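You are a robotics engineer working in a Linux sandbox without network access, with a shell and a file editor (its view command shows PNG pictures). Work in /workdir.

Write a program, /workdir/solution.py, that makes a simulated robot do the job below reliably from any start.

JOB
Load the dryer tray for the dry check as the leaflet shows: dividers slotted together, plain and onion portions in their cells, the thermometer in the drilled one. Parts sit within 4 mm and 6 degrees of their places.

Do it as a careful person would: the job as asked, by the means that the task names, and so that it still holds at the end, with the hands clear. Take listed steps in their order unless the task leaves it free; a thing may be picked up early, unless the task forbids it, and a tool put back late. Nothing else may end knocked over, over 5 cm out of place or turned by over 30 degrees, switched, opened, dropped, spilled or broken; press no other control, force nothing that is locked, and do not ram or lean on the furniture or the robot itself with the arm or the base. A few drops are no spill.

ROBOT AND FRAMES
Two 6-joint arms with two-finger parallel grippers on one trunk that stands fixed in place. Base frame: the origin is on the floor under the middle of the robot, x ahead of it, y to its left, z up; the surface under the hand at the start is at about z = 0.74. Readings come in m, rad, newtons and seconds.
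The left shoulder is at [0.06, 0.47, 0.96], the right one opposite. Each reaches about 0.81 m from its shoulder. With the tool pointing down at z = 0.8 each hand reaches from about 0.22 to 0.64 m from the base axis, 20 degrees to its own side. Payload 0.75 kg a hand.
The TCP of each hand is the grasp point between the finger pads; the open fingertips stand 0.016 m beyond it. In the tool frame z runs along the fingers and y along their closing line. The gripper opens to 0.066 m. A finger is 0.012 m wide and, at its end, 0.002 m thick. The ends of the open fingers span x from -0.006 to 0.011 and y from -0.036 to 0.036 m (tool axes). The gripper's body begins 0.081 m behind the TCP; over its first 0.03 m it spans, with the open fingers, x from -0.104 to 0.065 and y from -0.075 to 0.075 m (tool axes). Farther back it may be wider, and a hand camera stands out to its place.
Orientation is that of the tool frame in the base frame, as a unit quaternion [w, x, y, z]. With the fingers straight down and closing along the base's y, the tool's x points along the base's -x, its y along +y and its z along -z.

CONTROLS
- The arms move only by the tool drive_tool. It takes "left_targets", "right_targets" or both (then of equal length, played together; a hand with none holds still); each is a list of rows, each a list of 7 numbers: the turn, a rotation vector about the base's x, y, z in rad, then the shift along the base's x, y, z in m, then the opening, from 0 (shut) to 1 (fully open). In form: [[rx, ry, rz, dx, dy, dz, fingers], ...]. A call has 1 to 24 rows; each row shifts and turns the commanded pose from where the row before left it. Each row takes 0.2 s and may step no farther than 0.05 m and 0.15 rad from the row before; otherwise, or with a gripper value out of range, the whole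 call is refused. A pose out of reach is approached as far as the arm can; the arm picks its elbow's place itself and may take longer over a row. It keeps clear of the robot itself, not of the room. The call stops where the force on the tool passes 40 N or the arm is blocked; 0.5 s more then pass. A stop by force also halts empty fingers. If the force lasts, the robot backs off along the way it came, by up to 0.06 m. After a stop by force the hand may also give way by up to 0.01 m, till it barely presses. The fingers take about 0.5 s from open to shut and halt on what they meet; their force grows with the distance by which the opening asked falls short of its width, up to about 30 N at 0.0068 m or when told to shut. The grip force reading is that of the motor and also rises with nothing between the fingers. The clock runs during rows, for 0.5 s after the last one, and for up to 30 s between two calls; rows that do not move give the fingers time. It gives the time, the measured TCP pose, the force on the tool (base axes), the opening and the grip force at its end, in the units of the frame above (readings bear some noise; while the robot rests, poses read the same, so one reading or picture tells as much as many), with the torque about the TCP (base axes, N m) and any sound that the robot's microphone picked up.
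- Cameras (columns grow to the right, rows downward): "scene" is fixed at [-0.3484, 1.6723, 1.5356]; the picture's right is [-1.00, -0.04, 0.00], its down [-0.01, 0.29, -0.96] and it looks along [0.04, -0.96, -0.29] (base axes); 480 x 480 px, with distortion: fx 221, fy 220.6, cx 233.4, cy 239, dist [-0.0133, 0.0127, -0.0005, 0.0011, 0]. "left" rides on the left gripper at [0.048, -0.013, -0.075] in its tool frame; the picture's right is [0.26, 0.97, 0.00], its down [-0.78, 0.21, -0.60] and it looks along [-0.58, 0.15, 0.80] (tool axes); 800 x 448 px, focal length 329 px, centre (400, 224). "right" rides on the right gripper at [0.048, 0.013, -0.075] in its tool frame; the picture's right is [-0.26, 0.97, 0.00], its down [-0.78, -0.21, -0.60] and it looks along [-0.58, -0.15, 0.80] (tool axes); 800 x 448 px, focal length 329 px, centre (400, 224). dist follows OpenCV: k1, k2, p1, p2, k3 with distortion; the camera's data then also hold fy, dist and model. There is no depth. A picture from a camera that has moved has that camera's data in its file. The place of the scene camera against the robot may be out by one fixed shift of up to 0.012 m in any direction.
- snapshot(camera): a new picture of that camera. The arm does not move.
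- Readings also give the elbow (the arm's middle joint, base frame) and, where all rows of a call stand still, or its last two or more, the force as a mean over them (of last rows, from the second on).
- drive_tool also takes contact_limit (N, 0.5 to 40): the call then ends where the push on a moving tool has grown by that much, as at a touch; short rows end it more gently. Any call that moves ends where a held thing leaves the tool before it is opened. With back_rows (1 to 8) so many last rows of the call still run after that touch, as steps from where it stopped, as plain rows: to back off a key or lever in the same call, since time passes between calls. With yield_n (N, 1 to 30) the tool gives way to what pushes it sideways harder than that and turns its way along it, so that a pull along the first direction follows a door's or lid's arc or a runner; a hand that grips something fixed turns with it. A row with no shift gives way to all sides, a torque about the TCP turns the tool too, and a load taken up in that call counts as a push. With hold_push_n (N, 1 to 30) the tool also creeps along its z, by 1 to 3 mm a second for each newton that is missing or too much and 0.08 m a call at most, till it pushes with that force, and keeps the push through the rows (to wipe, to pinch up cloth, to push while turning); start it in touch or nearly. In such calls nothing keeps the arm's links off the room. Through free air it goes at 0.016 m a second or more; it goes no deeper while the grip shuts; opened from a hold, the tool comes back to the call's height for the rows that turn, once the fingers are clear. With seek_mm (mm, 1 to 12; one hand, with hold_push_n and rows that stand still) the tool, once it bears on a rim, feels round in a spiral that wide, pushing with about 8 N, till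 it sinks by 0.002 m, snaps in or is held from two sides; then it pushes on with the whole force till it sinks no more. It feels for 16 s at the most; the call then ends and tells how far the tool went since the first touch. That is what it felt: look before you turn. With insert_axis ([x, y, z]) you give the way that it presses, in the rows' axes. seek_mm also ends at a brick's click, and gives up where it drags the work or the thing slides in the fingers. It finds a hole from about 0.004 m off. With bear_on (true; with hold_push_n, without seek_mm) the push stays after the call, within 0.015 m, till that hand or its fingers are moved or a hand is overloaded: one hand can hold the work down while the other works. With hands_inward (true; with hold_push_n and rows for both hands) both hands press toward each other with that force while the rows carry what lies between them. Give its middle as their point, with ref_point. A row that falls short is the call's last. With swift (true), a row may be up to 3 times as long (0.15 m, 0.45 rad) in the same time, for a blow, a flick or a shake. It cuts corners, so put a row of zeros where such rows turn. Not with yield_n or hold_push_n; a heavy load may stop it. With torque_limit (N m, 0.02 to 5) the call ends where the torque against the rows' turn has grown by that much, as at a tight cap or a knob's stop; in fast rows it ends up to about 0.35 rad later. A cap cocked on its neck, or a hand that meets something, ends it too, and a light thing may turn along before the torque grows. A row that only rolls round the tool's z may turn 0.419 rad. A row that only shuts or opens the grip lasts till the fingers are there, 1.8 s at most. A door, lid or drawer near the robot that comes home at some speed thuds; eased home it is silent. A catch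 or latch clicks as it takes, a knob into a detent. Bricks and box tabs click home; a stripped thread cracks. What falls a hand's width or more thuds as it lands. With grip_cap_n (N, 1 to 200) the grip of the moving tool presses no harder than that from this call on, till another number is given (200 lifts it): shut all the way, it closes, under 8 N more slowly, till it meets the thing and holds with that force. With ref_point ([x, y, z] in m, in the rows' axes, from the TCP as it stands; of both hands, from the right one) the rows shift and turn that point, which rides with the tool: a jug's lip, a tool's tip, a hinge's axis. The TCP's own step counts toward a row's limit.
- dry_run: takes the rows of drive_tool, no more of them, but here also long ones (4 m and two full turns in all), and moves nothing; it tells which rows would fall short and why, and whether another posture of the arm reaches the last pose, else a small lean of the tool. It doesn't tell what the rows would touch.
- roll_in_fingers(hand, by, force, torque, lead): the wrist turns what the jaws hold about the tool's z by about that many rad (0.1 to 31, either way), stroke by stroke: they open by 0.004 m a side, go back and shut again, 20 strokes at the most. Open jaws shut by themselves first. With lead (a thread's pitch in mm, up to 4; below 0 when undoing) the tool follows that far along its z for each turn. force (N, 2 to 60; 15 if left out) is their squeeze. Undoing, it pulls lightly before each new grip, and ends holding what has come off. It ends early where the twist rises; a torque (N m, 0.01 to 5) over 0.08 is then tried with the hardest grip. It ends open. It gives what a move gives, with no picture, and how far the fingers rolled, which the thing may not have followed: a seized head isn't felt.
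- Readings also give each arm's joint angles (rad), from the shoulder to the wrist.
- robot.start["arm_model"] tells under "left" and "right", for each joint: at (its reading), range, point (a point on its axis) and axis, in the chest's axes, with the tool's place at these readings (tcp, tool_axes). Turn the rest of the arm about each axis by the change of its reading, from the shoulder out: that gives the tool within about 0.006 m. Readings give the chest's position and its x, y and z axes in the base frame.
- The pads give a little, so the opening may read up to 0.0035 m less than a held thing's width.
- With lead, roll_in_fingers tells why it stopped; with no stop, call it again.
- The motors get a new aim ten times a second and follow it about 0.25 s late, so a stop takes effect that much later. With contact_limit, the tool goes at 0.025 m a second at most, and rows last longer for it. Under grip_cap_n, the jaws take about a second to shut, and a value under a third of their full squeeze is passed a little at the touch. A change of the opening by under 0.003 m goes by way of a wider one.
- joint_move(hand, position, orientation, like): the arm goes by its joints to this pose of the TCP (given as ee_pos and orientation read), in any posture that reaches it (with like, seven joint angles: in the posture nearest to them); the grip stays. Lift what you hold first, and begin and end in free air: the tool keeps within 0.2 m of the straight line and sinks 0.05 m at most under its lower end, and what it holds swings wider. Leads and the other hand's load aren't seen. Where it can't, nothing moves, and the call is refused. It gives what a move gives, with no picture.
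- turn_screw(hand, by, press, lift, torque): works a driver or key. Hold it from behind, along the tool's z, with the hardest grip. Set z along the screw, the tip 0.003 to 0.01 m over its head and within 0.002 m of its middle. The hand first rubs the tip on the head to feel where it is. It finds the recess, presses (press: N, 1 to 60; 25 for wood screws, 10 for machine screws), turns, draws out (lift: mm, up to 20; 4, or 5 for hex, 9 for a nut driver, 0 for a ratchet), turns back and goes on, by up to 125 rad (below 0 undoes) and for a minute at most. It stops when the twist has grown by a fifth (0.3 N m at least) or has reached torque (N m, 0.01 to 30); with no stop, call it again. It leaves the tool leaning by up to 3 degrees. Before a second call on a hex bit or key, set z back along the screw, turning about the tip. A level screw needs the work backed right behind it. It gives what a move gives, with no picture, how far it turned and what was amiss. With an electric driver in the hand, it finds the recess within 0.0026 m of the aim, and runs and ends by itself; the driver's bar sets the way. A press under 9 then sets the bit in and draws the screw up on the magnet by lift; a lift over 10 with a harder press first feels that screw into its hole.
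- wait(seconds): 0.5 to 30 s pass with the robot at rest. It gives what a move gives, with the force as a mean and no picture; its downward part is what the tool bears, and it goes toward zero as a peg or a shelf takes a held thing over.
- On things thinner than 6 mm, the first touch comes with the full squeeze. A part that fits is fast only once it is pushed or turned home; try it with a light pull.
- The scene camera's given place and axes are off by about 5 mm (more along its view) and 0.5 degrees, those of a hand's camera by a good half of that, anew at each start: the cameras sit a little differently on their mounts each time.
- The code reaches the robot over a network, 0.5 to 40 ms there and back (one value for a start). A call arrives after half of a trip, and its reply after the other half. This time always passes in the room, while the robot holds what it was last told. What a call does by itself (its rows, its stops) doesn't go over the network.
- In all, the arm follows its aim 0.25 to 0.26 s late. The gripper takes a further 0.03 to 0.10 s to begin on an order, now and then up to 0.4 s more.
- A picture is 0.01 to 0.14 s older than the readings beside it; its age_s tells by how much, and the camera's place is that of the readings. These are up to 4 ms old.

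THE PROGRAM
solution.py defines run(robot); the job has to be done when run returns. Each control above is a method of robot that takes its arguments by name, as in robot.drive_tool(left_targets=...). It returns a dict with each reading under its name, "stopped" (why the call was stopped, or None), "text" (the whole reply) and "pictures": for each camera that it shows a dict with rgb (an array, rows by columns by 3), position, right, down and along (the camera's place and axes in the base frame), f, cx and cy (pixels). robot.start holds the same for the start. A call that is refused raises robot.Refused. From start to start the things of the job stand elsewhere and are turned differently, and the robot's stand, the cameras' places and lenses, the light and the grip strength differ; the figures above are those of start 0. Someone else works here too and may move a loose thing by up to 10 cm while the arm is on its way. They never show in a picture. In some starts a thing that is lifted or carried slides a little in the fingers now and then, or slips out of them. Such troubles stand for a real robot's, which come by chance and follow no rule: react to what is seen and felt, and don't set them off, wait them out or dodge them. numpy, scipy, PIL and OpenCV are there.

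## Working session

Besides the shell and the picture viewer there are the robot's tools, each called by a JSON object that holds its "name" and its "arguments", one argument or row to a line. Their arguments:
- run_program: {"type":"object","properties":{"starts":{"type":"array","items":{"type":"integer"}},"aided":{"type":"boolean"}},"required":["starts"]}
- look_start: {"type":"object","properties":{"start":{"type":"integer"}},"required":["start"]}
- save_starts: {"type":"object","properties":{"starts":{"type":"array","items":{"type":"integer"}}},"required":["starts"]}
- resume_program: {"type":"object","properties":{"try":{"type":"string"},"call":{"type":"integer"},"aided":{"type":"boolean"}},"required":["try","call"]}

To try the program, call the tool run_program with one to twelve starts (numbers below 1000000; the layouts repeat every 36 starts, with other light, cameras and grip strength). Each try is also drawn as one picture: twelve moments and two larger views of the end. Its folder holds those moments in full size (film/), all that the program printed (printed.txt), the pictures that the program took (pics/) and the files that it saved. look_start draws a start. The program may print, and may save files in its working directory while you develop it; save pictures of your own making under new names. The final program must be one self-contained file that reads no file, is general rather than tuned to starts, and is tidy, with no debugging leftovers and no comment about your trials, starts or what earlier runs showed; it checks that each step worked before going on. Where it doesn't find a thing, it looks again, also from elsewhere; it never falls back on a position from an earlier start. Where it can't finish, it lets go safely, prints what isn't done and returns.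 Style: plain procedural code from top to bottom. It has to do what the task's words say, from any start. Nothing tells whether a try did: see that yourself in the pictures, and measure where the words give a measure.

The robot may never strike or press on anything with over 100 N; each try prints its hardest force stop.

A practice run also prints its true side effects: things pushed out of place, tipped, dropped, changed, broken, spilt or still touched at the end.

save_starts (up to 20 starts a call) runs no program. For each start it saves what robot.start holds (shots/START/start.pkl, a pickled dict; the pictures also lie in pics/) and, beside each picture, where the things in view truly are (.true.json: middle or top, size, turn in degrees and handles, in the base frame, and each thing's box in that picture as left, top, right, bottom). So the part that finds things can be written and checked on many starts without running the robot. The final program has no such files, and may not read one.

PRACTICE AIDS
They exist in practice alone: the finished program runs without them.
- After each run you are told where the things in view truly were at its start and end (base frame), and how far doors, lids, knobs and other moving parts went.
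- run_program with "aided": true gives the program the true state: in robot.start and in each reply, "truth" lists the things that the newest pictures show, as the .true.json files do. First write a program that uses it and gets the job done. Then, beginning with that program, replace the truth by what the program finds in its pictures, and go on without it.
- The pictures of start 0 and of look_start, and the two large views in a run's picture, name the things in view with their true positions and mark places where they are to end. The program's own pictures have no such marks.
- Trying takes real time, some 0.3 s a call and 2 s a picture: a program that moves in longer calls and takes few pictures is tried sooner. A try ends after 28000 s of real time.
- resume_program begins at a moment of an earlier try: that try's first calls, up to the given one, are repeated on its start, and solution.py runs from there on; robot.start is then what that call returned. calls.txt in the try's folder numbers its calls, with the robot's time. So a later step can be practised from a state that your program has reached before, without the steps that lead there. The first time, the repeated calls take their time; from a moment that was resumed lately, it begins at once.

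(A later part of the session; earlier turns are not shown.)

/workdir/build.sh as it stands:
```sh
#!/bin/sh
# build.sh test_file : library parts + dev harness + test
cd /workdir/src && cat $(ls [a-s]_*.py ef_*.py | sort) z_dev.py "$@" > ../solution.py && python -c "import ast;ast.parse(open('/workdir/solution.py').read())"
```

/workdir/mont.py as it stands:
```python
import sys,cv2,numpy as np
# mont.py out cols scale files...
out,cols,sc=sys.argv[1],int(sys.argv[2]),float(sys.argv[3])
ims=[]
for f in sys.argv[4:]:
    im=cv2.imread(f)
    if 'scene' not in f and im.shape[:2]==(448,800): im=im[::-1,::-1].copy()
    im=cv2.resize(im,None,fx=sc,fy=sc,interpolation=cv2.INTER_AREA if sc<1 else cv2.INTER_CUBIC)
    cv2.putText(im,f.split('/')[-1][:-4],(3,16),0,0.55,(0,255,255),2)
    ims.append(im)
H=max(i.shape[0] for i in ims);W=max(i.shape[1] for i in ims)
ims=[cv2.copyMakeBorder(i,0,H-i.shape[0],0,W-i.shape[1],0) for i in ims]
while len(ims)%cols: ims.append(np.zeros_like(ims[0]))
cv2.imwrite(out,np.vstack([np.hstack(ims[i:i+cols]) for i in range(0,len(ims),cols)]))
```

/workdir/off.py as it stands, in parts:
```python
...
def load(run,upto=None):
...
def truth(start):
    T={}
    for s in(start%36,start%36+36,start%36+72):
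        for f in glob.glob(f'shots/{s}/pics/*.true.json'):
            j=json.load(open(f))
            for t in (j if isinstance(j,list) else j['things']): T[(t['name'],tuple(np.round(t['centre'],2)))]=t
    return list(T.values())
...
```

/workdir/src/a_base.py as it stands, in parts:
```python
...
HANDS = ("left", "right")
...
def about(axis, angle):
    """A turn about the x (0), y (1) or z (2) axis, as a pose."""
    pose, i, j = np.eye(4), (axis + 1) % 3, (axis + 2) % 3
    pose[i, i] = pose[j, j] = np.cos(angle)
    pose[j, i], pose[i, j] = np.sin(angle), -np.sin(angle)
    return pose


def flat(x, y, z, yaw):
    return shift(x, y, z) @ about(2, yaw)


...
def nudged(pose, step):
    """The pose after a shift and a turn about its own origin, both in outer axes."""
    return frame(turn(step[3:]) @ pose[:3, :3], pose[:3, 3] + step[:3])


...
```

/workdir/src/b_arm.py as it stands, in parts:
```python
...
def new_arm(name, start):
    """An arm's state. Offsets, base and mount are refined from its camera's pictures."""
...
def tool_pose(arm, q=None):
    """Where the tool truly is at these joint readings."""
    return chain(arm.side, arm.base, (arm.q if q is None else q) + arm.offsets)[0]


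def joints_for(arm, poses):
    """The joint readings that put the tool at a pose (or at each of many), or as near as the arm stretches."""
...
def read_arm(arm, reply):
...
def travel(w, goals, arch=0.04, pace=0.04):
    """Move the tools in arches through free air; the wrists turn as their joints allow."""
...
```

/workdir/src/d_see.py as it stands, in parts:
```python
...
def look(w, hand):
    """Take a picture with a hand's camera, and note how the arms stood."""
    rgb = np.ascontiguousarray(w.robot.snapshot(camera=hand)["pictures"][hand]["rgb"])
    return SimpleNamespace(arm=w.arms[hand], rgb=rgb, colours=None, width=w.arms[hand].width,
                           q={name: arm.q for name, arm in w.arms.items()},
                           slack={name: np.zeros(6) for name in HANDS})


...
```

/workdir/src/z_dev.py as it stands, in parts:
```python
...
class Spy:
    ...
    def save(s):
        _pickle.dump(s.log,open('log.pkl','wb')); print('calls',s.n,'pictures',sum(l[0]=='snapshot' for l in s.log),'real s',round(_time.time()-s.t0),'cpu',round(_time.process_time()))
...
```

```bash
cd /workdir && cat > j2.py <<'E'
from off import *
np.set_printoptions(precision=1,suppress=True,linewidth=200)
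run=sys.argv[1]
L=pickle.load(open(glob.glob(f'runs/{run}*')[0]+'/log.pkl','rb'));st=L[0][2]
h=sys.argv[2]
a=S.new_arm(h,st);P0=None
for i,(name,kw,r) in enumerate(L):
    if name!='drive_tool' : continue
    S.read_arm(a,r)
    if i<2: continue
    if P0 is None: P0=S.tool_pose(a);q0=a.q.copy();cmd=P0.copy();p0=np.array(r[h+'_ee_pos']);continue
    for row in kw[h+'_targets']: cmd=S.nudged(cmd,np.r_[row[3:6],row[:3]])
    c=S.joints_for(a,cmd)
    if i<int(sys.argv[3]): print(i,'c',(c-q0)*1000,'q',(a.q-q0)*1000,'p',(r[h+'_ee_pos']-p0)*1000,'tau',-a.torques/S.STIFFNESS*1000)
print(L[5][2]['text'])
E
export OMP_NUM_THREADS=1 OPENBLAS_NUM_THREADS=1; python j2.py 012_start1 left 75 | tr -s ' '
```

```text
3 c [-0. -0. 0. -0. -0. -0.] q [-0. 0.4 0.3 -0. 0.1 0. ] p [-0.1 0.1 -0.3] tau [-12.6 18.3 9. 2.3 -4.3 1.3]
4 c [-0. -0. 0. -0. -0. -0.] q [-0.2 0.3 1.4 -0.1 -0.6 0. ] p [-0.1 0.2 -0.6] tau [-8.3 19.4 8.6 3.3 -4.2 1.5]
5 c [-0. -0. 0. -0. -0. -0.] q [-0.2 0.6 1.7 -0.1 -0.5 0. ] p [-0.2 0.3 -0.9] tau [-9. 16. 7.5 1.4 -4.2 2.4]
6 c [-0. 1.3 1.2 -0.1 -2.5 0.3] q [-0.7 1.2 2.4 -0.2 -3.8 -2. ] p [ 0.1 0.5 -1.3] tau [-15.2 18. 9.5 2. -4.7 0.1]
7 c [-0. 2.6 2.3 -0.2 -5. 0.5] q [-1.3 1.2 3.7 -0.1 -4.3 -2. ] p [ 0.1 0.8 -1.7] tau [ 2.1 17.4 7.3 3.3 -4.6 1.7]
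8 c [-0. 4. 3.5 -0.4 -7.4 0.8] q [-2.1 2.8 3.9 -0.3 -6.9 -2. ] p [ 0.5 1.1 -2.5] tau [-15. 15.2 8.8 2.4 -4.5 0.1]
9 c [-0. 5.3 4.6 -0.5 -9.9 1. ] q [-2.2 3. 4.8 -0.4 -7.1 -2. ] p [ 0.4 1.3 -2.9] tau [-7.1 21.8 8.2 3. -3.8 -0.1]
10 c [ -0. 6.7 5.8 -0.6 -12.4 1.3] q [-1.9 5.7 4.8 -0.3 -7.5 -2. ] p [ 0.2 1.2 -4.4] tau [-16.4 13.8 5.2 2.9 -4.7 -0.4]
11 c [ -0. 8. 6.9 -0.7 -14.8 1.5] q [ -2. 6.5 5.4 -0.3 -10.9 -2. ] p [ 0.4 1.1 -4.9] tau [-5.6 20.5 8.7 2.2 -5.1 1. ]
12 c [ -0. 9.4 8. -0.9 -17.3 1.8] q [ -2.9 6.5 7.3 0.1 -12.9 -4. ] p [ 0.4 1.4 -5.4] tau [-6.9 20.7 9.7 1.9 -4.9 -1.2]
13 c [ -0. 10.7 9.1 -1. -19.7 2.1] q [ -3.2 10.3 7. -0.1 -14.1 -4. ] p [ 0.5 1.6 -7.3] tau [-9. 16.5 5.6 0.8 -4.5 -0.4]
14 c [ -0. 12.1 10.1 -1.1 -22.2 2.3] q [ -3.2 15.7 7.5 -0. -17.9 -4. ] p [ 0.4 1.6 -10.3] tau [11.5 12.6 5.3 -2.9 -4.4 -1.9]
15 c [ -0. 13.5 11.2 -1.2 -24.6 2.6] q [ -3.1 15.5 9.5 -0. -24.8 -4. ] p [ 1. 1.1 -10.6] tau [-2.1 12. 7.9 -4.1 -4.3 -0.3]
16 c [ -0. 14.9 12.3 -1.4 -27. 2.8] q [ -3.2 15.9 9.6 -0.1 -24.9 -4. ] p [ 1. 1.2 -10.9] tau [-14.7 16.1 7.6 -5. -4.7 -1.7]
17 c [ -0. 16.3 13.3 -1.5 -29.5 3.1] q [ -3. 15.9 11.1 -2. -30.3 -4. ] p [ 1.7 0.9 -11.2] tau [-5.5 16.2 8.8 -5.2 -4.4 -3.2]
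18 c [ -0. 17.7 14.3 -1.6 -31.9 3.4] q [ -3. 19.5 10.9 -2. -30.3 -4. ] p [ 1.4 1.1 -13. ] tau [ 3.4 17.8 4.1 -4. -4.2 -3.6]
19 c [ -0. 19.1 15.3 -1.8 -34.3 3.6] q [ -3. 19.8 11.2 -2. -32.2 -4. ] p [ 1.6 1. -13.2] tau [-3.7 15.2 7.6 -4.7 -4.6 -3.6]
20 c [ -1. 22. 10.1 -1.5 -32. 2.3] q [ -3.1 19.9 11.9 -2. -32.4 -4. ] p [ 1.5 1.1 -13.5] tau [ 8.5 18.9 6.7 -4.2 -4.9 -2. ]
21 c [ -2.1 24.9 4.8 -1.2 -29.7 0.9] q [ -3.3 22.2 12.4 -2.1 -33.8 -4. ] p [ 1.3 1.4 -14.8] tau [ 3.4 19.5 2.2 -4.2 -2.7 -2.4]
22 c [ -3.1 27.7 -0.5 -0.9 -27.4 -0.5] q [ -3.5 22.8 12.5 -2.1 -33.9 -4. ] p [ 1.3 1.5 -15.2] tau [-3. 13.5 -3.8 -3.3 0.4 -3.7]
23 c [ -4.2 30.6 -5.9 -0.6 -25. -1.8] q [ -3.4 26.9 11.2 -2.1 -33.8 -4. ] p [ 1.2 1.5 -16.9] tau [-14.4 12.7 -10.6 -3.9 3.7 -3.4]
24 c [ -5.2 33.6 -11.2 -0.4 -22.6 -3.2] q [ -3.8 30.8 3.6 -2.3 -30.3 -4. ] p [ 2.5 1.1 -16.8] tau [-13.2 14.7 -10.4 -1.5 4.7 -1.3]
25 c [ -6.2 36.5 -16.6 -0.1 -20.3 -4.5] q [ -6.4 34.2 -0.3 -1.8 -30.3 -4. ] p [ 3.8 1.7 -17.5] tau [-10.9 15.7 -9.5 -1.8 4.6 -4. ]
26 c [ -7.2 39.4 -22.1 0.2 -17.9 -5.9] q [ -6.5 34.8 -3.1 -1.8 -28.4 -4. ] p [ 4.2 1.5 -17.1] tau [-10. 13. -10.2 0.5 4.7 -0.2]
27 c [ -8.3 42.4 -27.5 0.4 -15.5 -7.2] q [ -7.3 40.3 -9.6 -2.1 -26.8 -5. ] p [ 5.3 1.5 -18. ] tau [-14.3 15.1 -9.4 -2.2 4.5 -3.4]
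28 c [ -9.3 45.3 -33. 0.7 -13. -8.5] q [ -9.2 43.7 -16.8 -2.4 -23.1 -9. ] p [ 6.9 1.9 -17.8] tau [ -6.8 12.3 -11.4 -1.5 4.5 -3.9]
29 c [-10.3 48.3 -38.5 1. -10.6 -9.9] q [ -9.3 44.3 -17.6 -2.5 -23.2 -9. ] p [ 7.1 1.9 -17.8] tau [-6.2 15. -9.8 -0.1 4.9 -1.1]
30 c [-11.3 51.3 -44.1 1.3 -8.1 -11.2] q [-11. 48.3 -23.9 -2.3 -20.1 -11. ] p [ 8.3 2.2 -18.2] tau [-4.8 17. -9.5 1.2 4.7 0. ]
31 c [-12.3 54.3 -49.6 1.5 -5.7 -12.5] q [-12.4 52.4 -30.7 -2.1 -17.9 -12. ] p [ 9.6 2.2 -18.4] tau [ -7.9 13.1 -10.6 1. 4. -0.4]
32 c [-13.3 57.3 -55.2 1.8 -3.2 -13.8] q [-13.4 53.9 -33.1 -1.8 -16.1 -14. ] p [ 10. 2.4 -18.5] tau [-15.9 12.1 -11.2 0.3 4.5 -0.8]
33 c [-14.3 60.4 -60.9 2.1 -0.7 -15.2] q [-15.3 60.5 -45.1 -2.1 -10.9 -16. ] p [ 12.2 2.5 -18.5] tau [-7.6 16. -9.9 1.5 4.2 0.3]
34 c [-15.3 63.4 -66.6 2.3 1.8 -16.5] q [-17.4 63.2 -50.4 -2.1 -9. -19. ] p [ 13.6 3. -18.6] tau [-3.2 16.5 -9.5 2.3 4.9 0.2]
35 c [-16.3 66.5 -72.3 2.6 4.4 -17.8] q [-17.4 64.9 -56.8 -2.1 -5.4 -19. ] p [ 14.4 2.6 -17.6] tau [ 1. 14. -10. 2.4 4.3 -0.9]
36 c [-16.3 66.5 -72.3 2.6 4.4 -17.8] q [-17.5 65. -57.6 -2.2 -4.1 -19. ] p [ 14.6 2.6 -17.5] tau [ -2.9 12.6 -10.1 3.2 4.5 1.9]
37 c [-16.3 66.5 -72.3 2.6 4.4 -17.8] q [-17.5 65.8 -58.9 -2.2 -3.8 -19. ] p [ 14.7 2.5 -17.4] tau [-7.7 11.7 -9.5 2.8 4.2 2.6]
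38 c [-16.3 66.5 -72.3 2.6 4.4 -17.8] q [-17.6 65.9 -59.1 -2.2 -4.1 -19. ] p [ 14.9 2.5 -17.4] tau [-10.7 15.5 -5.5 2.3 1.1 -1.4]
39 c [-15.3 63.4 -66.6 2.3 1.8 -16.5] q [-17.6 65.9 -59.1 -2.2 -4.1 -19. ] p [ 14.9 2.5 -17.4] tau [-4.2 10.4 -2.7 2.7 1.7 1.1]
40 c [-14.3 60.4 -60.9 2.1 -0.7 -15.2] q [-17.8 66. -59. -2.2 -4. -19. ] p [ 14.9 2.6 -17.5] tau [ 4.9 10.2 0.5 2.2 0.7 2.9]
41 c [-13.3 57.3 -55.2 1.8 -3.2 -13.8] q [-17.5 66. -51.5 -2.1 -5.6 -19. ] p [ 13. 3.5 -19.7] tau [ 6.8 4.6 8.8 2.6 -4.8 5. ]
42 c [-12.3 54.3 -49.6 1.5 -5.7 -12.5] q [-17.6 66.2 -45.1 -2.2 -7.2 -19. ] p [ 11.7 4.4 -21.8] tau [-2.9 0.2 8.3 3. -4.6 2.9]
43 c [-11.3 51.3 -44.1 1.3 -8.1 -11.2] q [-17.6 66.1 -43.3 -2.2 -8.5 -19. ] p [ 11.3 4.6 -22.2] tau [ 1.6 0.5 8.5 1.6 -4.8 4.8]
44 c [-10.3 48.3 -38.5 1. -10.6 -9.9] q [-17.1 66.4 -35.9 -2. -12.3 -18. ] p [ 9.7 5.1 -24.5] tau [-3.7 -3. 9.1 1.7 -4.8 5.5]
45 c [ -9.3 45.3 -33. 0.7 -13. -8.5] q [-16.4 66.2 -33.2 -1.8 -14.3 -16. ] p [ 9.3 4.8 -25.2] tau [-2. -4.1 8.4 -0.9 -4.6 0. ]
46 c [ -8.3 42.4 -27.5 0.4 -15.5 -7.2] q [-15.9 66.1 -22.7 -2.3 -17.8 -16. ] p [ 6.9 6.1 -28.2] tau [ 15.6 -12.5 8.6 0.5 -4.4 1.6]
47 c [ -7.2 39.4 -22.1 0.2 -17.9 -5.9] q [-14.2 65.7 -20.9 -2.1 -19.8 -14. ] p [ 6.3 5.3 -28.4] tau [ 15.9 -12.6 6.7 -2. -4.6 -0.1]
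48 c [ -6.2 36.5 -16.6 -0.1 -20.3 -4.5] q [-14.3 65.5 -12.9 -2.1 -24.7 -12. ] p [ 5. 6.1 -30.7] tau [ 4.5 -15.8 7.6 -2.1 -4.2 -0.4]
49 c [ -5.2 33.6 -11.2 -0.4 -22.6 -3.2] q [-13.9 64.6 -6.9 -2. -27.1 -12. ] p [ 3.8 6.5 -31.9] tau [ 10.8 -18.4 8.3 -1.6 -5.1 1.5]
50 c [ -4.2 30.6 -5.9 -0.6 -25. -1.8] q [-12.5 64.1 -3.1 -2.2 -27.2 -11. ] p [ 2.5 6.5 -32.7] tau [ 11. -22.7 7.9 -0.9 -4.1 -1.5]
51 c [ -3.1 27.7 -0.5 -0.9 -27.4 -0.5] q [-12.1 64.1 -3. -2. -27.1 -9. ] p [ 2.3 6.3 -32.7] tau [ 1.1 -25.3 6.9 -3. -3.8 1.3]
52 c [ -2.1 24.9 4.8 -1.2 -29.7 0.9] q [-10.2 63.9 1.8 -2.1 -28.2 -7. ] p [ 0.7 6.1 -34. ] tau [ 2.6 -25.9 6.8 -2.3 -4.7 -0.1]
53 c [ -1. 22. 10.1 -1.5 -32. 2.3] q [-10.2 62.3 11.2 -2.1 -33.9 -7. ] p [ -0.8 7. -35.8] tau [ 1.3 -28.2 7.8 -2.5 -5. 1.3]
54 c [ -0. 19.1 15.3 -1.8 -34.3 3.6] q [ -8.6 62.1 14.2 -2.2 -33.9 -5. ] p [ -2. 6.8 -36.5] tau [ -0.9 -29.7 7. -4.4 -4.5 0.1]
55 c [ 1. 16.3 20.6 -2. -36.6 5. ] q [ -7.1 55.4 23.3 -2. -36.9 -4. ] p [ -3.7 6.8 -35.6] tau [ 13. -28.9 7.6 -2.6 -4.8 0.5]
56 c [ 2.1 13.4 25.8 -2.3 -38.9 6.4] q [ -4.2 53.5 27.5 -2.4 -39.2 0. ] p [ -4.9 5.9 -35.7] tau [ 4.2 -26.8 8.4 -3.8 -4.6 1.6]
57 c [ 3.2 10.6 31. -2.6 -41.1 7.7] q [ -4.1 49.7 34.6 -2.4 -42.1 0. ] p [ -6. 6.5 -35.7] tau [ 5.7 -28.9 8.1 -5.4 -4.6 -2.1]
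58 c [ 4.2 7.8 36.1 -2.9 -43.4 9.1] q [ -3.9 48.3 37.4 -2.3 -43.8 2. ] p [ -6.5 6.6 -35.8] tau [ 5.5 -28.5 7.5 -5.2 -4.9 -4. ]
59 c [ 2.5 6. 39.4 -2.7 -45. 7.5] q [ -3.6 47.2 44. -2.2 -49. 2. ] p [ -7.4 6.9 -37. ] tau [ 2.8 -28.2 7.6 -4.5 -4.7 -4.6]
60 c [ 0.9 4.3 42.6 -2.6 -46.6 5.9] q [ -3.9 45.1 45.3 -2.3 -48.8 2. ] p [ -7.5 7.2 -36.3] tau [ -2.8 -30.6 5.7 -4. -2.3 -3. ]
61 c [ -0.8 2.5 45.8 -2.4 -48.2 4.2] q [ -3.9 45. 45.3 -2.3 -48.8 2. ] p [ -7.5 7.2 -36.2] tau [ -5.1 -31.3 4.2 -3. -3. -3.9]
62 c [ -2.5 0.8 49. -2.2 -49.8 2.6] q [ -4. 44. 47.9 -2.3 -50.7 2. ] p [ -7.8 7.4 -36.5] tau [ -7.7 -25. 8.7 -4. -4.5 -6. ]
63 c [ -4.2 -1. 52.2 -2.1 -51.4 1. ] q [ -4.3 43.2 49.2 -2.4 -50.9 2. ] p [ -7.9 7.7 -36.4] tau [ -5.8 -28.8 7.8 -3.8 -3.2 -5.2]
64 c [ -5.9 -2.7 55.4 -1.9 -53. -0.7] q [ -7.1 43. 49.7 -3. -52.5 -2. ] p [ -7.1 8.9 -36.3] tau [-22. -29.7 6.5 -3. -3.5 -5. ]
65 c [ -7.6 -4.4 58.6 -1.7 -54.5 -2.3] q [ -9.4 38.7 55.8 -3.4 -54.4 -4. ] p [ -7.1 10.5 -35.9] tau [ 3.5 -26.8 8.1 -2.8 -4.5 -4.4]
66 c [ -9.3 -6.1 61.7 -1.6 -56.1 -4. ] q [-10.5 37.5 56.3 -3.1 -54.3 -5. ] p [ -6.9 10.9 -35.5] tau [-16. -29.7 6.8 -1.7 -4.2 -2.3]
67 c [-11. -7.8 64.8 -1.4 -57.7 -5.6] q [-13.4 36.6 59.4 -3.4 -55.9 -7. ] p [ -6.7 12.7 -35.8] tau [-13.3 -26.5 8.4 -1.8 -4.4 -1.6]
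68 c [-12.7 -9.5 67.9 -1.2 -59.2 -7.3] q [-14.6 34.7 61.3 -3.2 -58. -9. ] p [ -6.4 13.1 -35.3] tau [-12.2 -27.8 7.6 -1. -3.1 -1.4]
69 c [-14.4 -11.2 71. -1. -60.7 -9. ] q [-17.1 32.4 62.8 -3. -57.9 -12. ] p [ -6. 14.3 -34.4] tau [ -9.2 -26. 8.3 -0.8 -3.6 -1.8]
70 c [-16.1 -12.9 74.1 -0.9 -62.3 -10.7] q [-18.9 29. 69.8 -3. -60.2 -14. ] p [ -6.7 15.8 -34.7] tau [-18.5 -28.1 8.2 0. -4.3 -1.3]
71 c [-17.8 -14.6 77.1 -0.7 -63.8 -12.3] q [-18.9 27.6 74. -2.9 -62.5 -14. ] p [ -7.5 16.2 -35.1] tau [ -6.7 -31.2 6.6 -0.1 -5. 0.4]
72 c [-19.5 -16.3 80.2 -0.5 -65.3 -14. ] q [-20.1 26.1 76.5 -2.4 -63.4 -16. ] p [ -7.4 16.9 -35.1] tau [ -6.4 -28.5 7.7 1.5 -4.8 -1.5]
73 c [-17.8 -14.6 77.1 -0.7 -63.8 -12.3] q [-20.6 22.9 79.3 -1.8 -63.2 -16. ] p [ -7.9 17.2 -34.3] tau [ -9.5 -26.8 3.5 0.1 -3.9 -2.9]
74 c [-16.1 -12.9 74.1 -0.9 -62.3 -10.7] q [-20.6 22.5 79.8 -1.8 -64.6 -16. ] p [ -7.9 17.2 -34.1] tau [ -7.2 -26.1 0.8 -0.5 -1.1 -1.6]
t: 6.4
left_ee_pos: [0.5209, 0.1997, 0.858]
left_orientation: [0.075, -0.003, 0.997, 0.0]
left_force: [2.4, -2.4, 4.8]
left_mean force: [1.92, -2.34, 5.14]
left_ft_torque: [0.22, 0.28, 0.0]
left_grip_width: 0.0661
left_grip_force: 0.1
left_joint angles: [0.56, 0.648, 0.0, 1.29, -0.091, 1.079, 0.604]
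left_elbow: [0.2548, 0.3476, 1.1632]
right_ee_pos: [0.5178, -0.2031, 0.8572]
right_orientation: [0.072, 0.002, 0.997, -0.001]
right_force: [-0.5, 1.0, 6.2]
right_mean force: [0.75, 1.44, 4.9]
right_ft_torque: [-0.14, 0.32, -0.05]
right_grip_width: 0.0662
right_grip_force: 0.1
right_joint angles: [0.557, 0.639, 0.0, 1.307, -0.089, 1.075, 0.597]
right_elbow: [0.2547, -0.3513, 1.1642]
left joints allow a turn about the tool's z of: [3.665, -2.443]
right joints allow a turn about the tool's z of: [2.443, -3.665]
chest position: [0.0002, 0.0001, 0.96]
chest axes: [[1.0, 0.0, 0.0], [0.0, 1.0, 0.0], [0.0, 0.0, 1.0]]
```

View /workdir/runs/011_start1/film.png

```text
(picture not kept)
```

```bash
cd /workdir && cat > src/t_leaf.py <<'E'
def run(robot):
    robot=Spy(robot)
    w=SimpleNamespace(robot=robot,arms={h:new_arm(h,robot.start) for h in HANDS},things=[])
    for x,y,z,yaw,lean in [(0.6,-0.5,0.88,10,15),(0.665,-0.53,0.83,12,20),(0.665,-0.42,0.83,12,20),(0.66,-0.3,0.83,12,20),(0.66,-0.45,0.93,12,35),(0.64,-0.25,0.93,12,35)]:
        travel(w,{'right':flat(x,y,z,np.radians(yaw))@about(1,np.pi-np.radians(lean))},0)
        look(w,'right')
    robot.save()
E
./build.sh t_leaf.py
```

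```text
(no output)
```

{"name": "run_program", "arguments": {
  "starts": [1]
}}

```text
start 1: the program ran to its end; ended at 14 s after 12 calls; force stops 0; side effects: none; picture: runs/013_start1/film.png
truly, at the start (base frame, m): dryer tray middle [0.579, 0.02, 0.758], turned -90.0 degrees; long divider middle [0.431, 0.02, 0.756], turned -90.0 degrees; cross divider middle [0.348, 0.135, 0.756], turned -90.0 degrees; cross divider middle [0.348, -0.095, 0.756], turned -90.0 degrees; cross divider middle [0.388, 0.135, 0.756], turned -90.0 degrees; cross divider middle [0.388, -0.095, 0.756], turned -90.0 degrees; plain beef portion middle [0.331, 0.331, 0.759], turned -86.0 degrees; plain beef portion middle [0.406, 0.425, 0.759], turned -3.0 degrees; plain beef portion middle [0.449, 0.54, 0.751], turned -1.0 degrees; plain beef portion middle [0.565, 0.509, 0.755], turned -69.0 degrees; onion beef portion middle [0.386, -0.295, 0.759], turned 3.0 degrees; onion beef portion middle [0.345, -0.452, 0.756], turned -74.0 degrees; onion beef portion middle [0.448, -0.507, 0.751], turned -105.0 degrees; onion beef portion middle [0.507, -0.36, 0.759], turned 99.0 degrees; onion beef portion middle [0.626, -0.295, 0.759], turned 3.0 degrees; drilled onion portion middle [0.623, -0.424, 0.759], turned -178.0 degrees
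truly, at the end (base frame, m): dryer tray middle [0.579, 0.02, 0.758], turned -90.0 degrees; long divider middle [0.431, 0.02, 0.756], turned -90.0 degrees; cross divider middle [0.348, 0.135, 0.756], turned -90.0 degrees; cross divider middle [0.348, -0.095, 0.756], turned -90.0 degrees; cross divider middle [0.388, 0.135, 0.756], turned -90.0 degrees; cross divider middle [0.388, -0.095, 0.756], turned -90.0 degrees; plain beef portion middle [0.331, 0.331, 0.759], turned -86.0 degrees; plain beef portion middle [0.406, 0.425, 0.759], turned -3.0 degrees; plain beef portion middle [0.449, 0.54, 0.751], turned -1.0 degrees; plain beef portion middle [0.565, 0.509, 0.755], turned -69.0 degrees; onion beef portion middle [0.507, -0.36, 0.759], turned 99.0 degrees; onion beef portion middle [0.626, -0.295, 0.759], turned 3.0 degrees; drilled onion portion middle [0.623, -0.424, 0.759], turned -178.0 degrees; button thermometer middle [0.63, 0.33, 0.768], turned -177.0 degrees; tray leaflet middle [0.829, -0.356, 0.873], turned -89.0 degrees; red t-shirt middle [0.84, -0.02, 0.779]
calls 12 pictures 6 real s 16 cpu 1
```

```bash
cd /workdir && ls runs/013_start1/pics/*right.png; python mont.py v/m.png 2 1 $(ls runs/013_start1/pics/*right.png | tail -6)
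```

```text
runs/013_start1/pics/000_right.png
runs/013_start1/pics/002_right.png
runs/013_start1/pics/005_right.png
runs/013_start1/pics/007_right.png
runs/013_start1/pics/009_right.png
runs/013_start1/pics/012_right.png
runs/013_start1/pics/014_right.png
```

View /workdir/v/m.png

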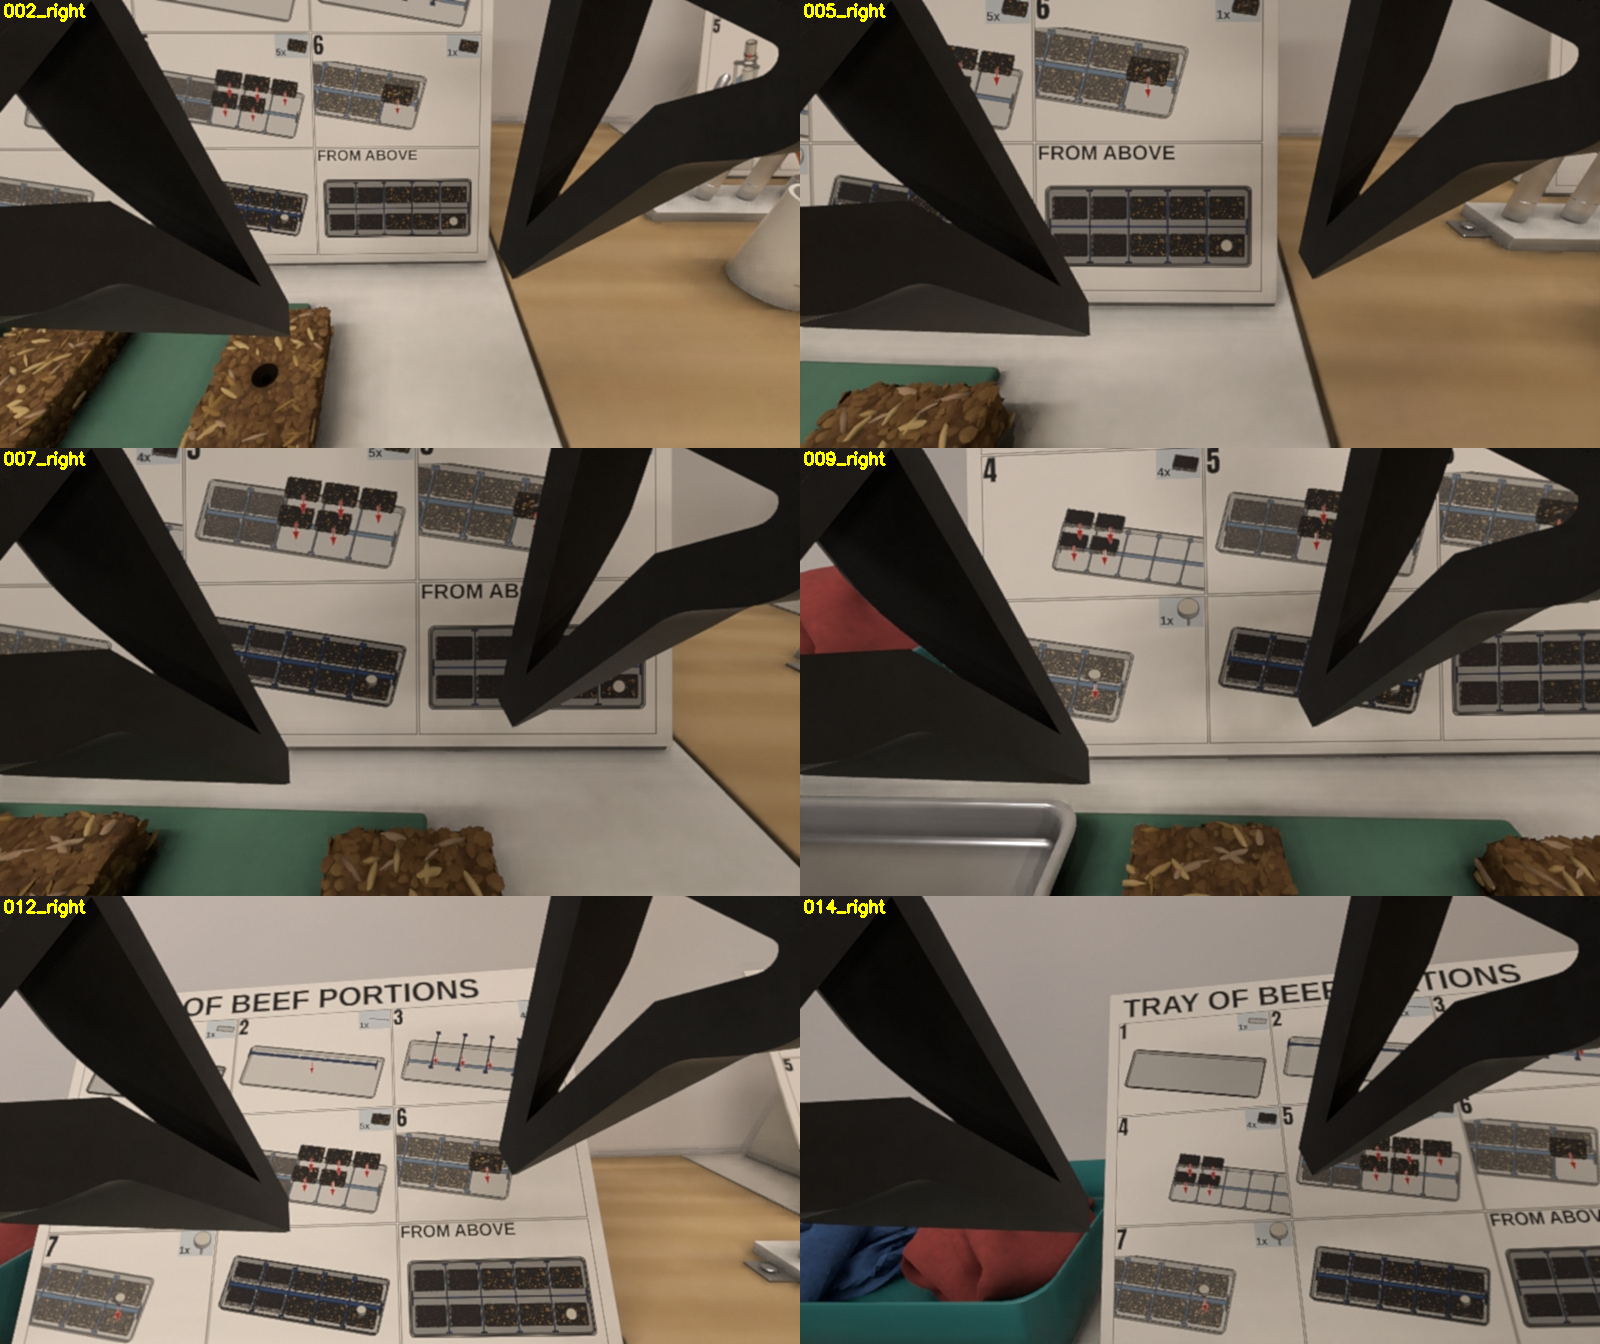

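```bash
cd /workdir && python - <<'E'
import cv2,numpy as np
a=cv2.imread('runs/013_start1/pics/005_right.png')[::-1,::-1]
b=cv2.imread('runs/013_start1/pics/012_right.png')[::-1,::-1]
A=cv2.resize(a[175:280,235:465],None,fx=7,fy=7,interpolation=cv2.INTER_CUBIC)
B=cv2.resize(b[345:448,385:615],None,fx=7,fy=7,interpolation=cv2.INTER_CUBIC)
im=np.vstack([A,B]);im=np.uint8(np.clip((im/255.)**0.7*300,0,255))
cv2.imwrite('v/m.png',im)
g=a.astype(float).mean(2)
for x0,x1 in((296,322),(335,360),(372,398)):
    print(x0,' '.join('%d:%d'%(y,g[y,x0:x1].mean()) for y in range(182,272)))
E
```

```text
296 182:171 183:174 184:165 185:125 186:82 187:58 188:63 189:76 190:105 191:112 192:109 193:109 194:112 195:105 196:70 197:37 198:33 199:34 200:34 201:34 202:34 203:35 204:35 205:34 206:35 207:35 208:34 209:34 210:34 211:34 212:35 213:35 214:35 215:36 216:35 217:33 218:40 219:74 220:105 221:111 222:109 223:110 224:107 225:87 226:69 227:79 228:105 229:111 230:109 231:110 232:107 233:86 234:52 235:33 236:33 237:34 238:35 239:35 240:35 241:35 242:35 243:35 244:35 245:35 246:34 247:34 248:35 249:35 250:35 251:35 252:36 253:35 254:33 255:36 256:68 257:105 258:112 259:109 260:110 261:112 262:105 263:76 264:62 265:51 266:91 267:148 268:172 269:173 270:172 271:172
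335 182:166 183:168 184:159 185:121 186:78 187:55 188:59 189:73 190:101 191:107 192:105 193:105 194:107 195:100 196:65 197:33 198:33 199:38 200:40 201:36 202:34 203:34 204:36 205:36 206:33 207:33 208:37 209:38 210:38 211:37 212:37 213:37 214:38 215:37 216:37 217:35 218:36 219:67 220:101 221:107 222:105 223:106 224:103 225:85 226:63 227:73 228:102 229:108 230:106 231:107 232:103 233:78 234:45 235:34 236:39 237:40 238:40 239:37 240:35 241:37 242:39 243:35 244:35 245:41 246:40 247:37 248:38 249:39 250:39 251:38 252:37 253:38 254:36 255:35 256:65 257:102 258:110 259:107 260:107 261:109 262:102 263:78 264:68 265:60 266:81 267:123 268:164 269:173 270:171 271:170
372 182:157 183:159 184:151 185:113 186:72 187:51 188:54 189:68 190:94 191:99 192:97 193:97 194:100 195:93 196:60 197:30 198:30 199:35 200:37 201:34 202:31 203:31 204:34 205:34 206:31 207:31 208:34 209:35 210:34 211:34 212:34 213:35 214:37 215:35 216:35 217:32 218:32 219:61 220:94 221:100 222:98 223:98 224:96 225:81 226:56 227:65 228:94 229:100 230:98 231:99 232:95 233:75 234:44 235:30 236:34 237:36 238:38 239:34 240:32 241:33 242:35 243:33 244:32 245:37 246:36 247:35 248:36 249:36 250:37 251:37 252:36 253:36 254:36 255:34 256:60 257:94 258:102 259:100 260:100 261:102 262:96 263:76 264:69 265:73 266:92 267:112 268:154 269:164 270:161 271:161
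```

View /workdir/v/m.png

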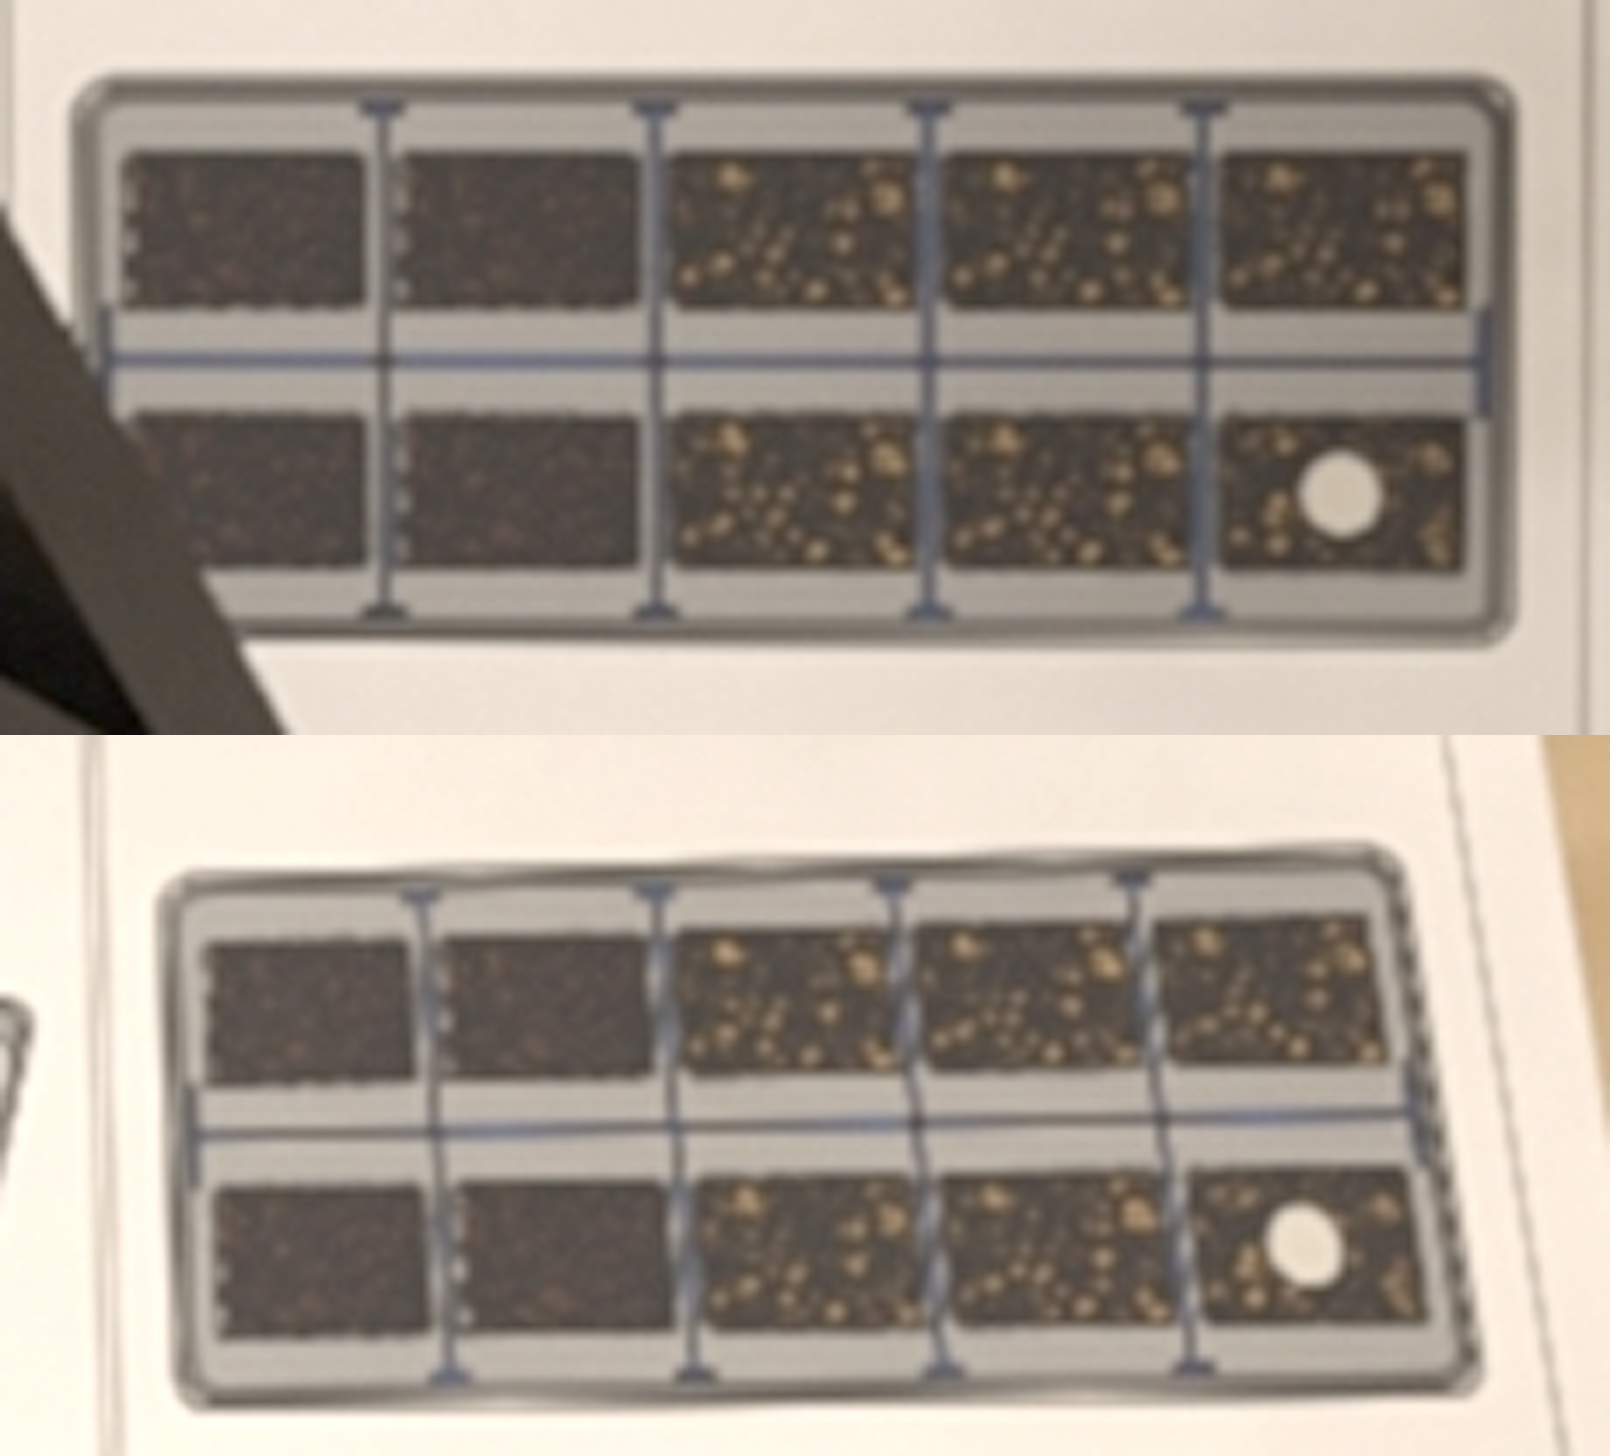

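```bash
cd /workdir && cat > tab3.py <<'E'
from off import *
for s in range(36):
    T=truth(s);tr=[t for t in T if 'dryer tray' in t['name']][0]['centre']
    th=[t for t in T if 'button therm' in t['name']]
    blk=[(t['name'][0],round(t['centre'][0],2),round(t['centre'][1]-tr[1],2)) for t in T if 'portion' in t['name'] and abs(t['centre'][1]-tr[1])<0.31 and t['centre'][0]<tr[0]-0.09]
    print(s,tr[:2],'th',[(round(t['centre'][0]-tr[0],3),round(t['centre'][1]-tr[1],3),t['centre'][2],t['tilt'],round(t['yaw'])) for t in th],blk)
E
python tab3.py; cat o7.py
```

```text
0 [0.579, -0.03] th [] []
1 [0.578, 0.02] th [] []
2 [0.536, 0.027] th [] []
3 [0.579, 0.07] th [] []
4 [0.578, 0.02] th [] [('o', 0.35, -0.27)]
5 [0.529, 0.02] th [] [('p', 0.3, 0.3)]
6 [0.629, 0.07] th [] []
7 [0.579, 0.07] th [] []
8 [0.529, 0.02] th [] [('o', 0.3, -0.27)]
9 [0.528, 0.12] th [] [('p', 0.31, 0.3)]
10 [0.536, 0.024] th [] []
11 [0.578, -0.03] th [] []
12 [0.579, 0.07] th [] [('p', 0.35, 0.29), ('o', 0.33, -0.31)]
13 [0.529, 0.07] th [] [('o', 0.29, -0.29)]
14 [0.629, 0.12] th [] []
15 [0.628, 0.07] th [] []
16 [0.529, 0.07] th [(-0.124, 0.385, 0.768, 180, -166)] [('o', 0.31, -0.3)]
17 [0.528, 0.027] th [] []
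18 [0.578, 0.07] th [] [('o', 0.34, -0.3)]
19 [0.529, 0.02] th [] []
20 [0.536, 0.028] th [] []
21 [0.579, -0.03] th [] [('o', 0.35, -0.27)]
22 [0.529, 0.07] th [(0.051, 0.316, 0.763, 92, -14)] []
23 [0.579, -0.03] th [(0.053, 0.415, 0.768, 180, 9)] []
24 [0.579, -0.03] th [] [('o', 0.35, -0.3)]
25 [0.529, -0.03] th [(-0.132, 0.465, 0.764, 159, 169)] []
26 [0.579, 0.02] th [] [('p', 0.35, 0.29)]
27 [0.579, -0.03] th [] []
28 [0.528, 0.02] th [] []
29 [0.578, 0.07] th [] []
30 [0.529, 0.02] th [(0.145, 0.301, 0.749, 66, 78)] []
31 [0.528, 0.02] th [] [('p', 0.3, 0.3), ('o', 0.3, -0.3)]
32 [0.528, 0.02] th [] []
33 [0.579, -0.03] th [(0.142, 0.363, 0.76, 180, -151)] [('p', 0.34, 0.28)]
34 [0.578, -0.03] th [] [('o', 0.34, -0.28)]
35 [0.579, -0.08] th [] []
from off import *
np.set_printoptions(precision=3)
def desc(p):
    if p is None: return '-'
    g=p.grips[0];lean=np.degrees(np.arcsin(np.clip(-g.holding[2,0],-1,1)))
    return '%s%d/%d/%.0f'%(g.hand[0],round(lean),abs(S.place_of(g.holding,(0,0,.01))[0])*1000+.5,p.cost)
st=pickle.load(open('shots/0/start.pkl','rb'))
for s in range(36):
    T=truth(s);w=NS(arms={h:S.new_arm(h,st) for h in S.HANDS},things=[])
    tr=[x for x in T if 'tray' in x['name']][0]['centre']
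    w.board=S.new_thing('board',S.flat(tr[0]-.076,tr[1],.744,-np.pi/2));w.tray=S.new_thing('tray',S.flat(tr[0],tr[1],.7585,-np.pi/2));w.things=[w.board,w.tray]
    for x in T:
        for k in('long','cross','portion'):
            if k in x['name']: w.things.append(S.new_thing(k,S.resting(w,k,*x['centre'][:2],np.radians(x['yaw']))));w.things[-1].x=x
    out=[];t0=time.time()
    w.tray.pose[0,3]-=0.018
    L=[t for t in w.things if t.name=='long']
    if L:
        g=w.tray.pose@S.shift(z=-0.0005);out.append(desc(S.plan_move(w,L[0],L[0].pose,g)));L[0].pose=g;L[0].in_tray=True
    C=[t for t in w.things if t.name=='cross']
    S.move_to(w,w.tray,S.shift(-0.05)@w.tray.pose)
    for n in S.NOTCHES:
        g=w.tray.pose@S.flat(n,0,-.0005,np.pi/2)
        P=[S.plan_move(w,c,c.pose,g) for c in C];P=[p for p in P if p];out.append(desc(min(P,key=lambda p:p.cost) if P else None))
    w.things=[t for t in w.things if t.name!='cross']
    S.move_to(w,w.tray,S.shift(0.44-w.tray.pose[0,3])@w.tray.pose)
    for n in S.NOTCHES: w.things.append(S.new_thing('cross',w.tray.pose@S.flat(n,0,-.0005,np.pi/2)))
    out.append('|')
    P=[t for t in w.things if t.name=='portion']
    gap=min((np.abs(S.place_of(t.pose,S.CORNERS*t.kind.size)[:,1]-tr[1]).min()-.26 for t in P if t.pose[0,3]<tr[0]),default=1)
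    for key,cells in(('plain',[(-.1,.047),(-.1,-.047),(-.2,.047),(-.2,-.047)]),('onion beef',[(0,.047),(0,-.047),(.1,.047),(.1,-.047),(.2,.047)]),('drill',[(.2,-.047)])):
        left=[t for t in P if key in t.x['name']]
        for c in cells:
            if not left: break
            g=w.tray.pose@S.shift(*c,0.0025)
            Q=[(S.plan_move(w,t,t.pose,g),t) for t in left];Q=[q for q in Q if q[0]]
            if Q: p,t=min(Q,key=lambda q:q[0].cost);t.pose=g;left.remove(t) if False else None;left=[u for u in left if u is not t];out.append(desc(p))
            else: out.append('-')
        for t in left:
            g=S.flat(0.42,tr[1]+np.sign(t.pose[1,3]-tr[1])*.36,.759,S.yaw_of(t.pose));others=w.things;w.things=[w.board,w.tray,t]
            out.append('[%.2f,%.2f,%d:%s]'%(*t.x['centre'][:2],t.x['yaw'],desc(S.plan_move(w,t,t.pose,g))));w.things=others
        out.append('|')
    print(s,tr[:2],'gap%d'%(gap*1000),' '.join(out),flush=True)
```

```bash
cd /workdir && cat runs/013_start1/calls.txt | cut -c1-150; tail -3 runs/011_start1/calls.txt | cut -c1-150; python - <<'E'
import cv2,numpy as np,glob
f=sorted(glob.glob('/workdir/runs/011_start1/pics/*left.png'))
print(f[7],f[-2])
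a=cv2.imread(f[7])[::-1,::-1];b=cv2.imread(f[-3])[::-1,::-1]
A=cv2.resize(a[290:430,300:500],None,fx=4,fy=4,interpolation=cv2.INTER_CUBIC)
B=cv2.resize(b[280:420,560:760],None,fx=4,fy=4,interpolation=cv2.INTER_CUBIC)
cv2.imwrite('v/m.png',np.uint8(255*(np.hstack([A,B])/255.)**.7))
E
```

```text
1 3.8 s drive_tool
2 3.8 s snapshot
3 5.6 s drive_tool
4 5.6 s snapshot
5 7.3 s drive_tool
6 7.4 s snapshot
7 9.3 s drive_tool
8 9.3 s snapshot
9 11.5 s drive_tool
10 11.5 s snapshot
11 13.9 s drive_tool
12 13.9 s snapshot
99 152.6 s drive_tool
100 153.9 s drive_tool
101 154.8 s drive_tool
/workdir/runs/011_start1/pics/024_left.png /workdir/runs/011_start1/pics/113_left.png
```

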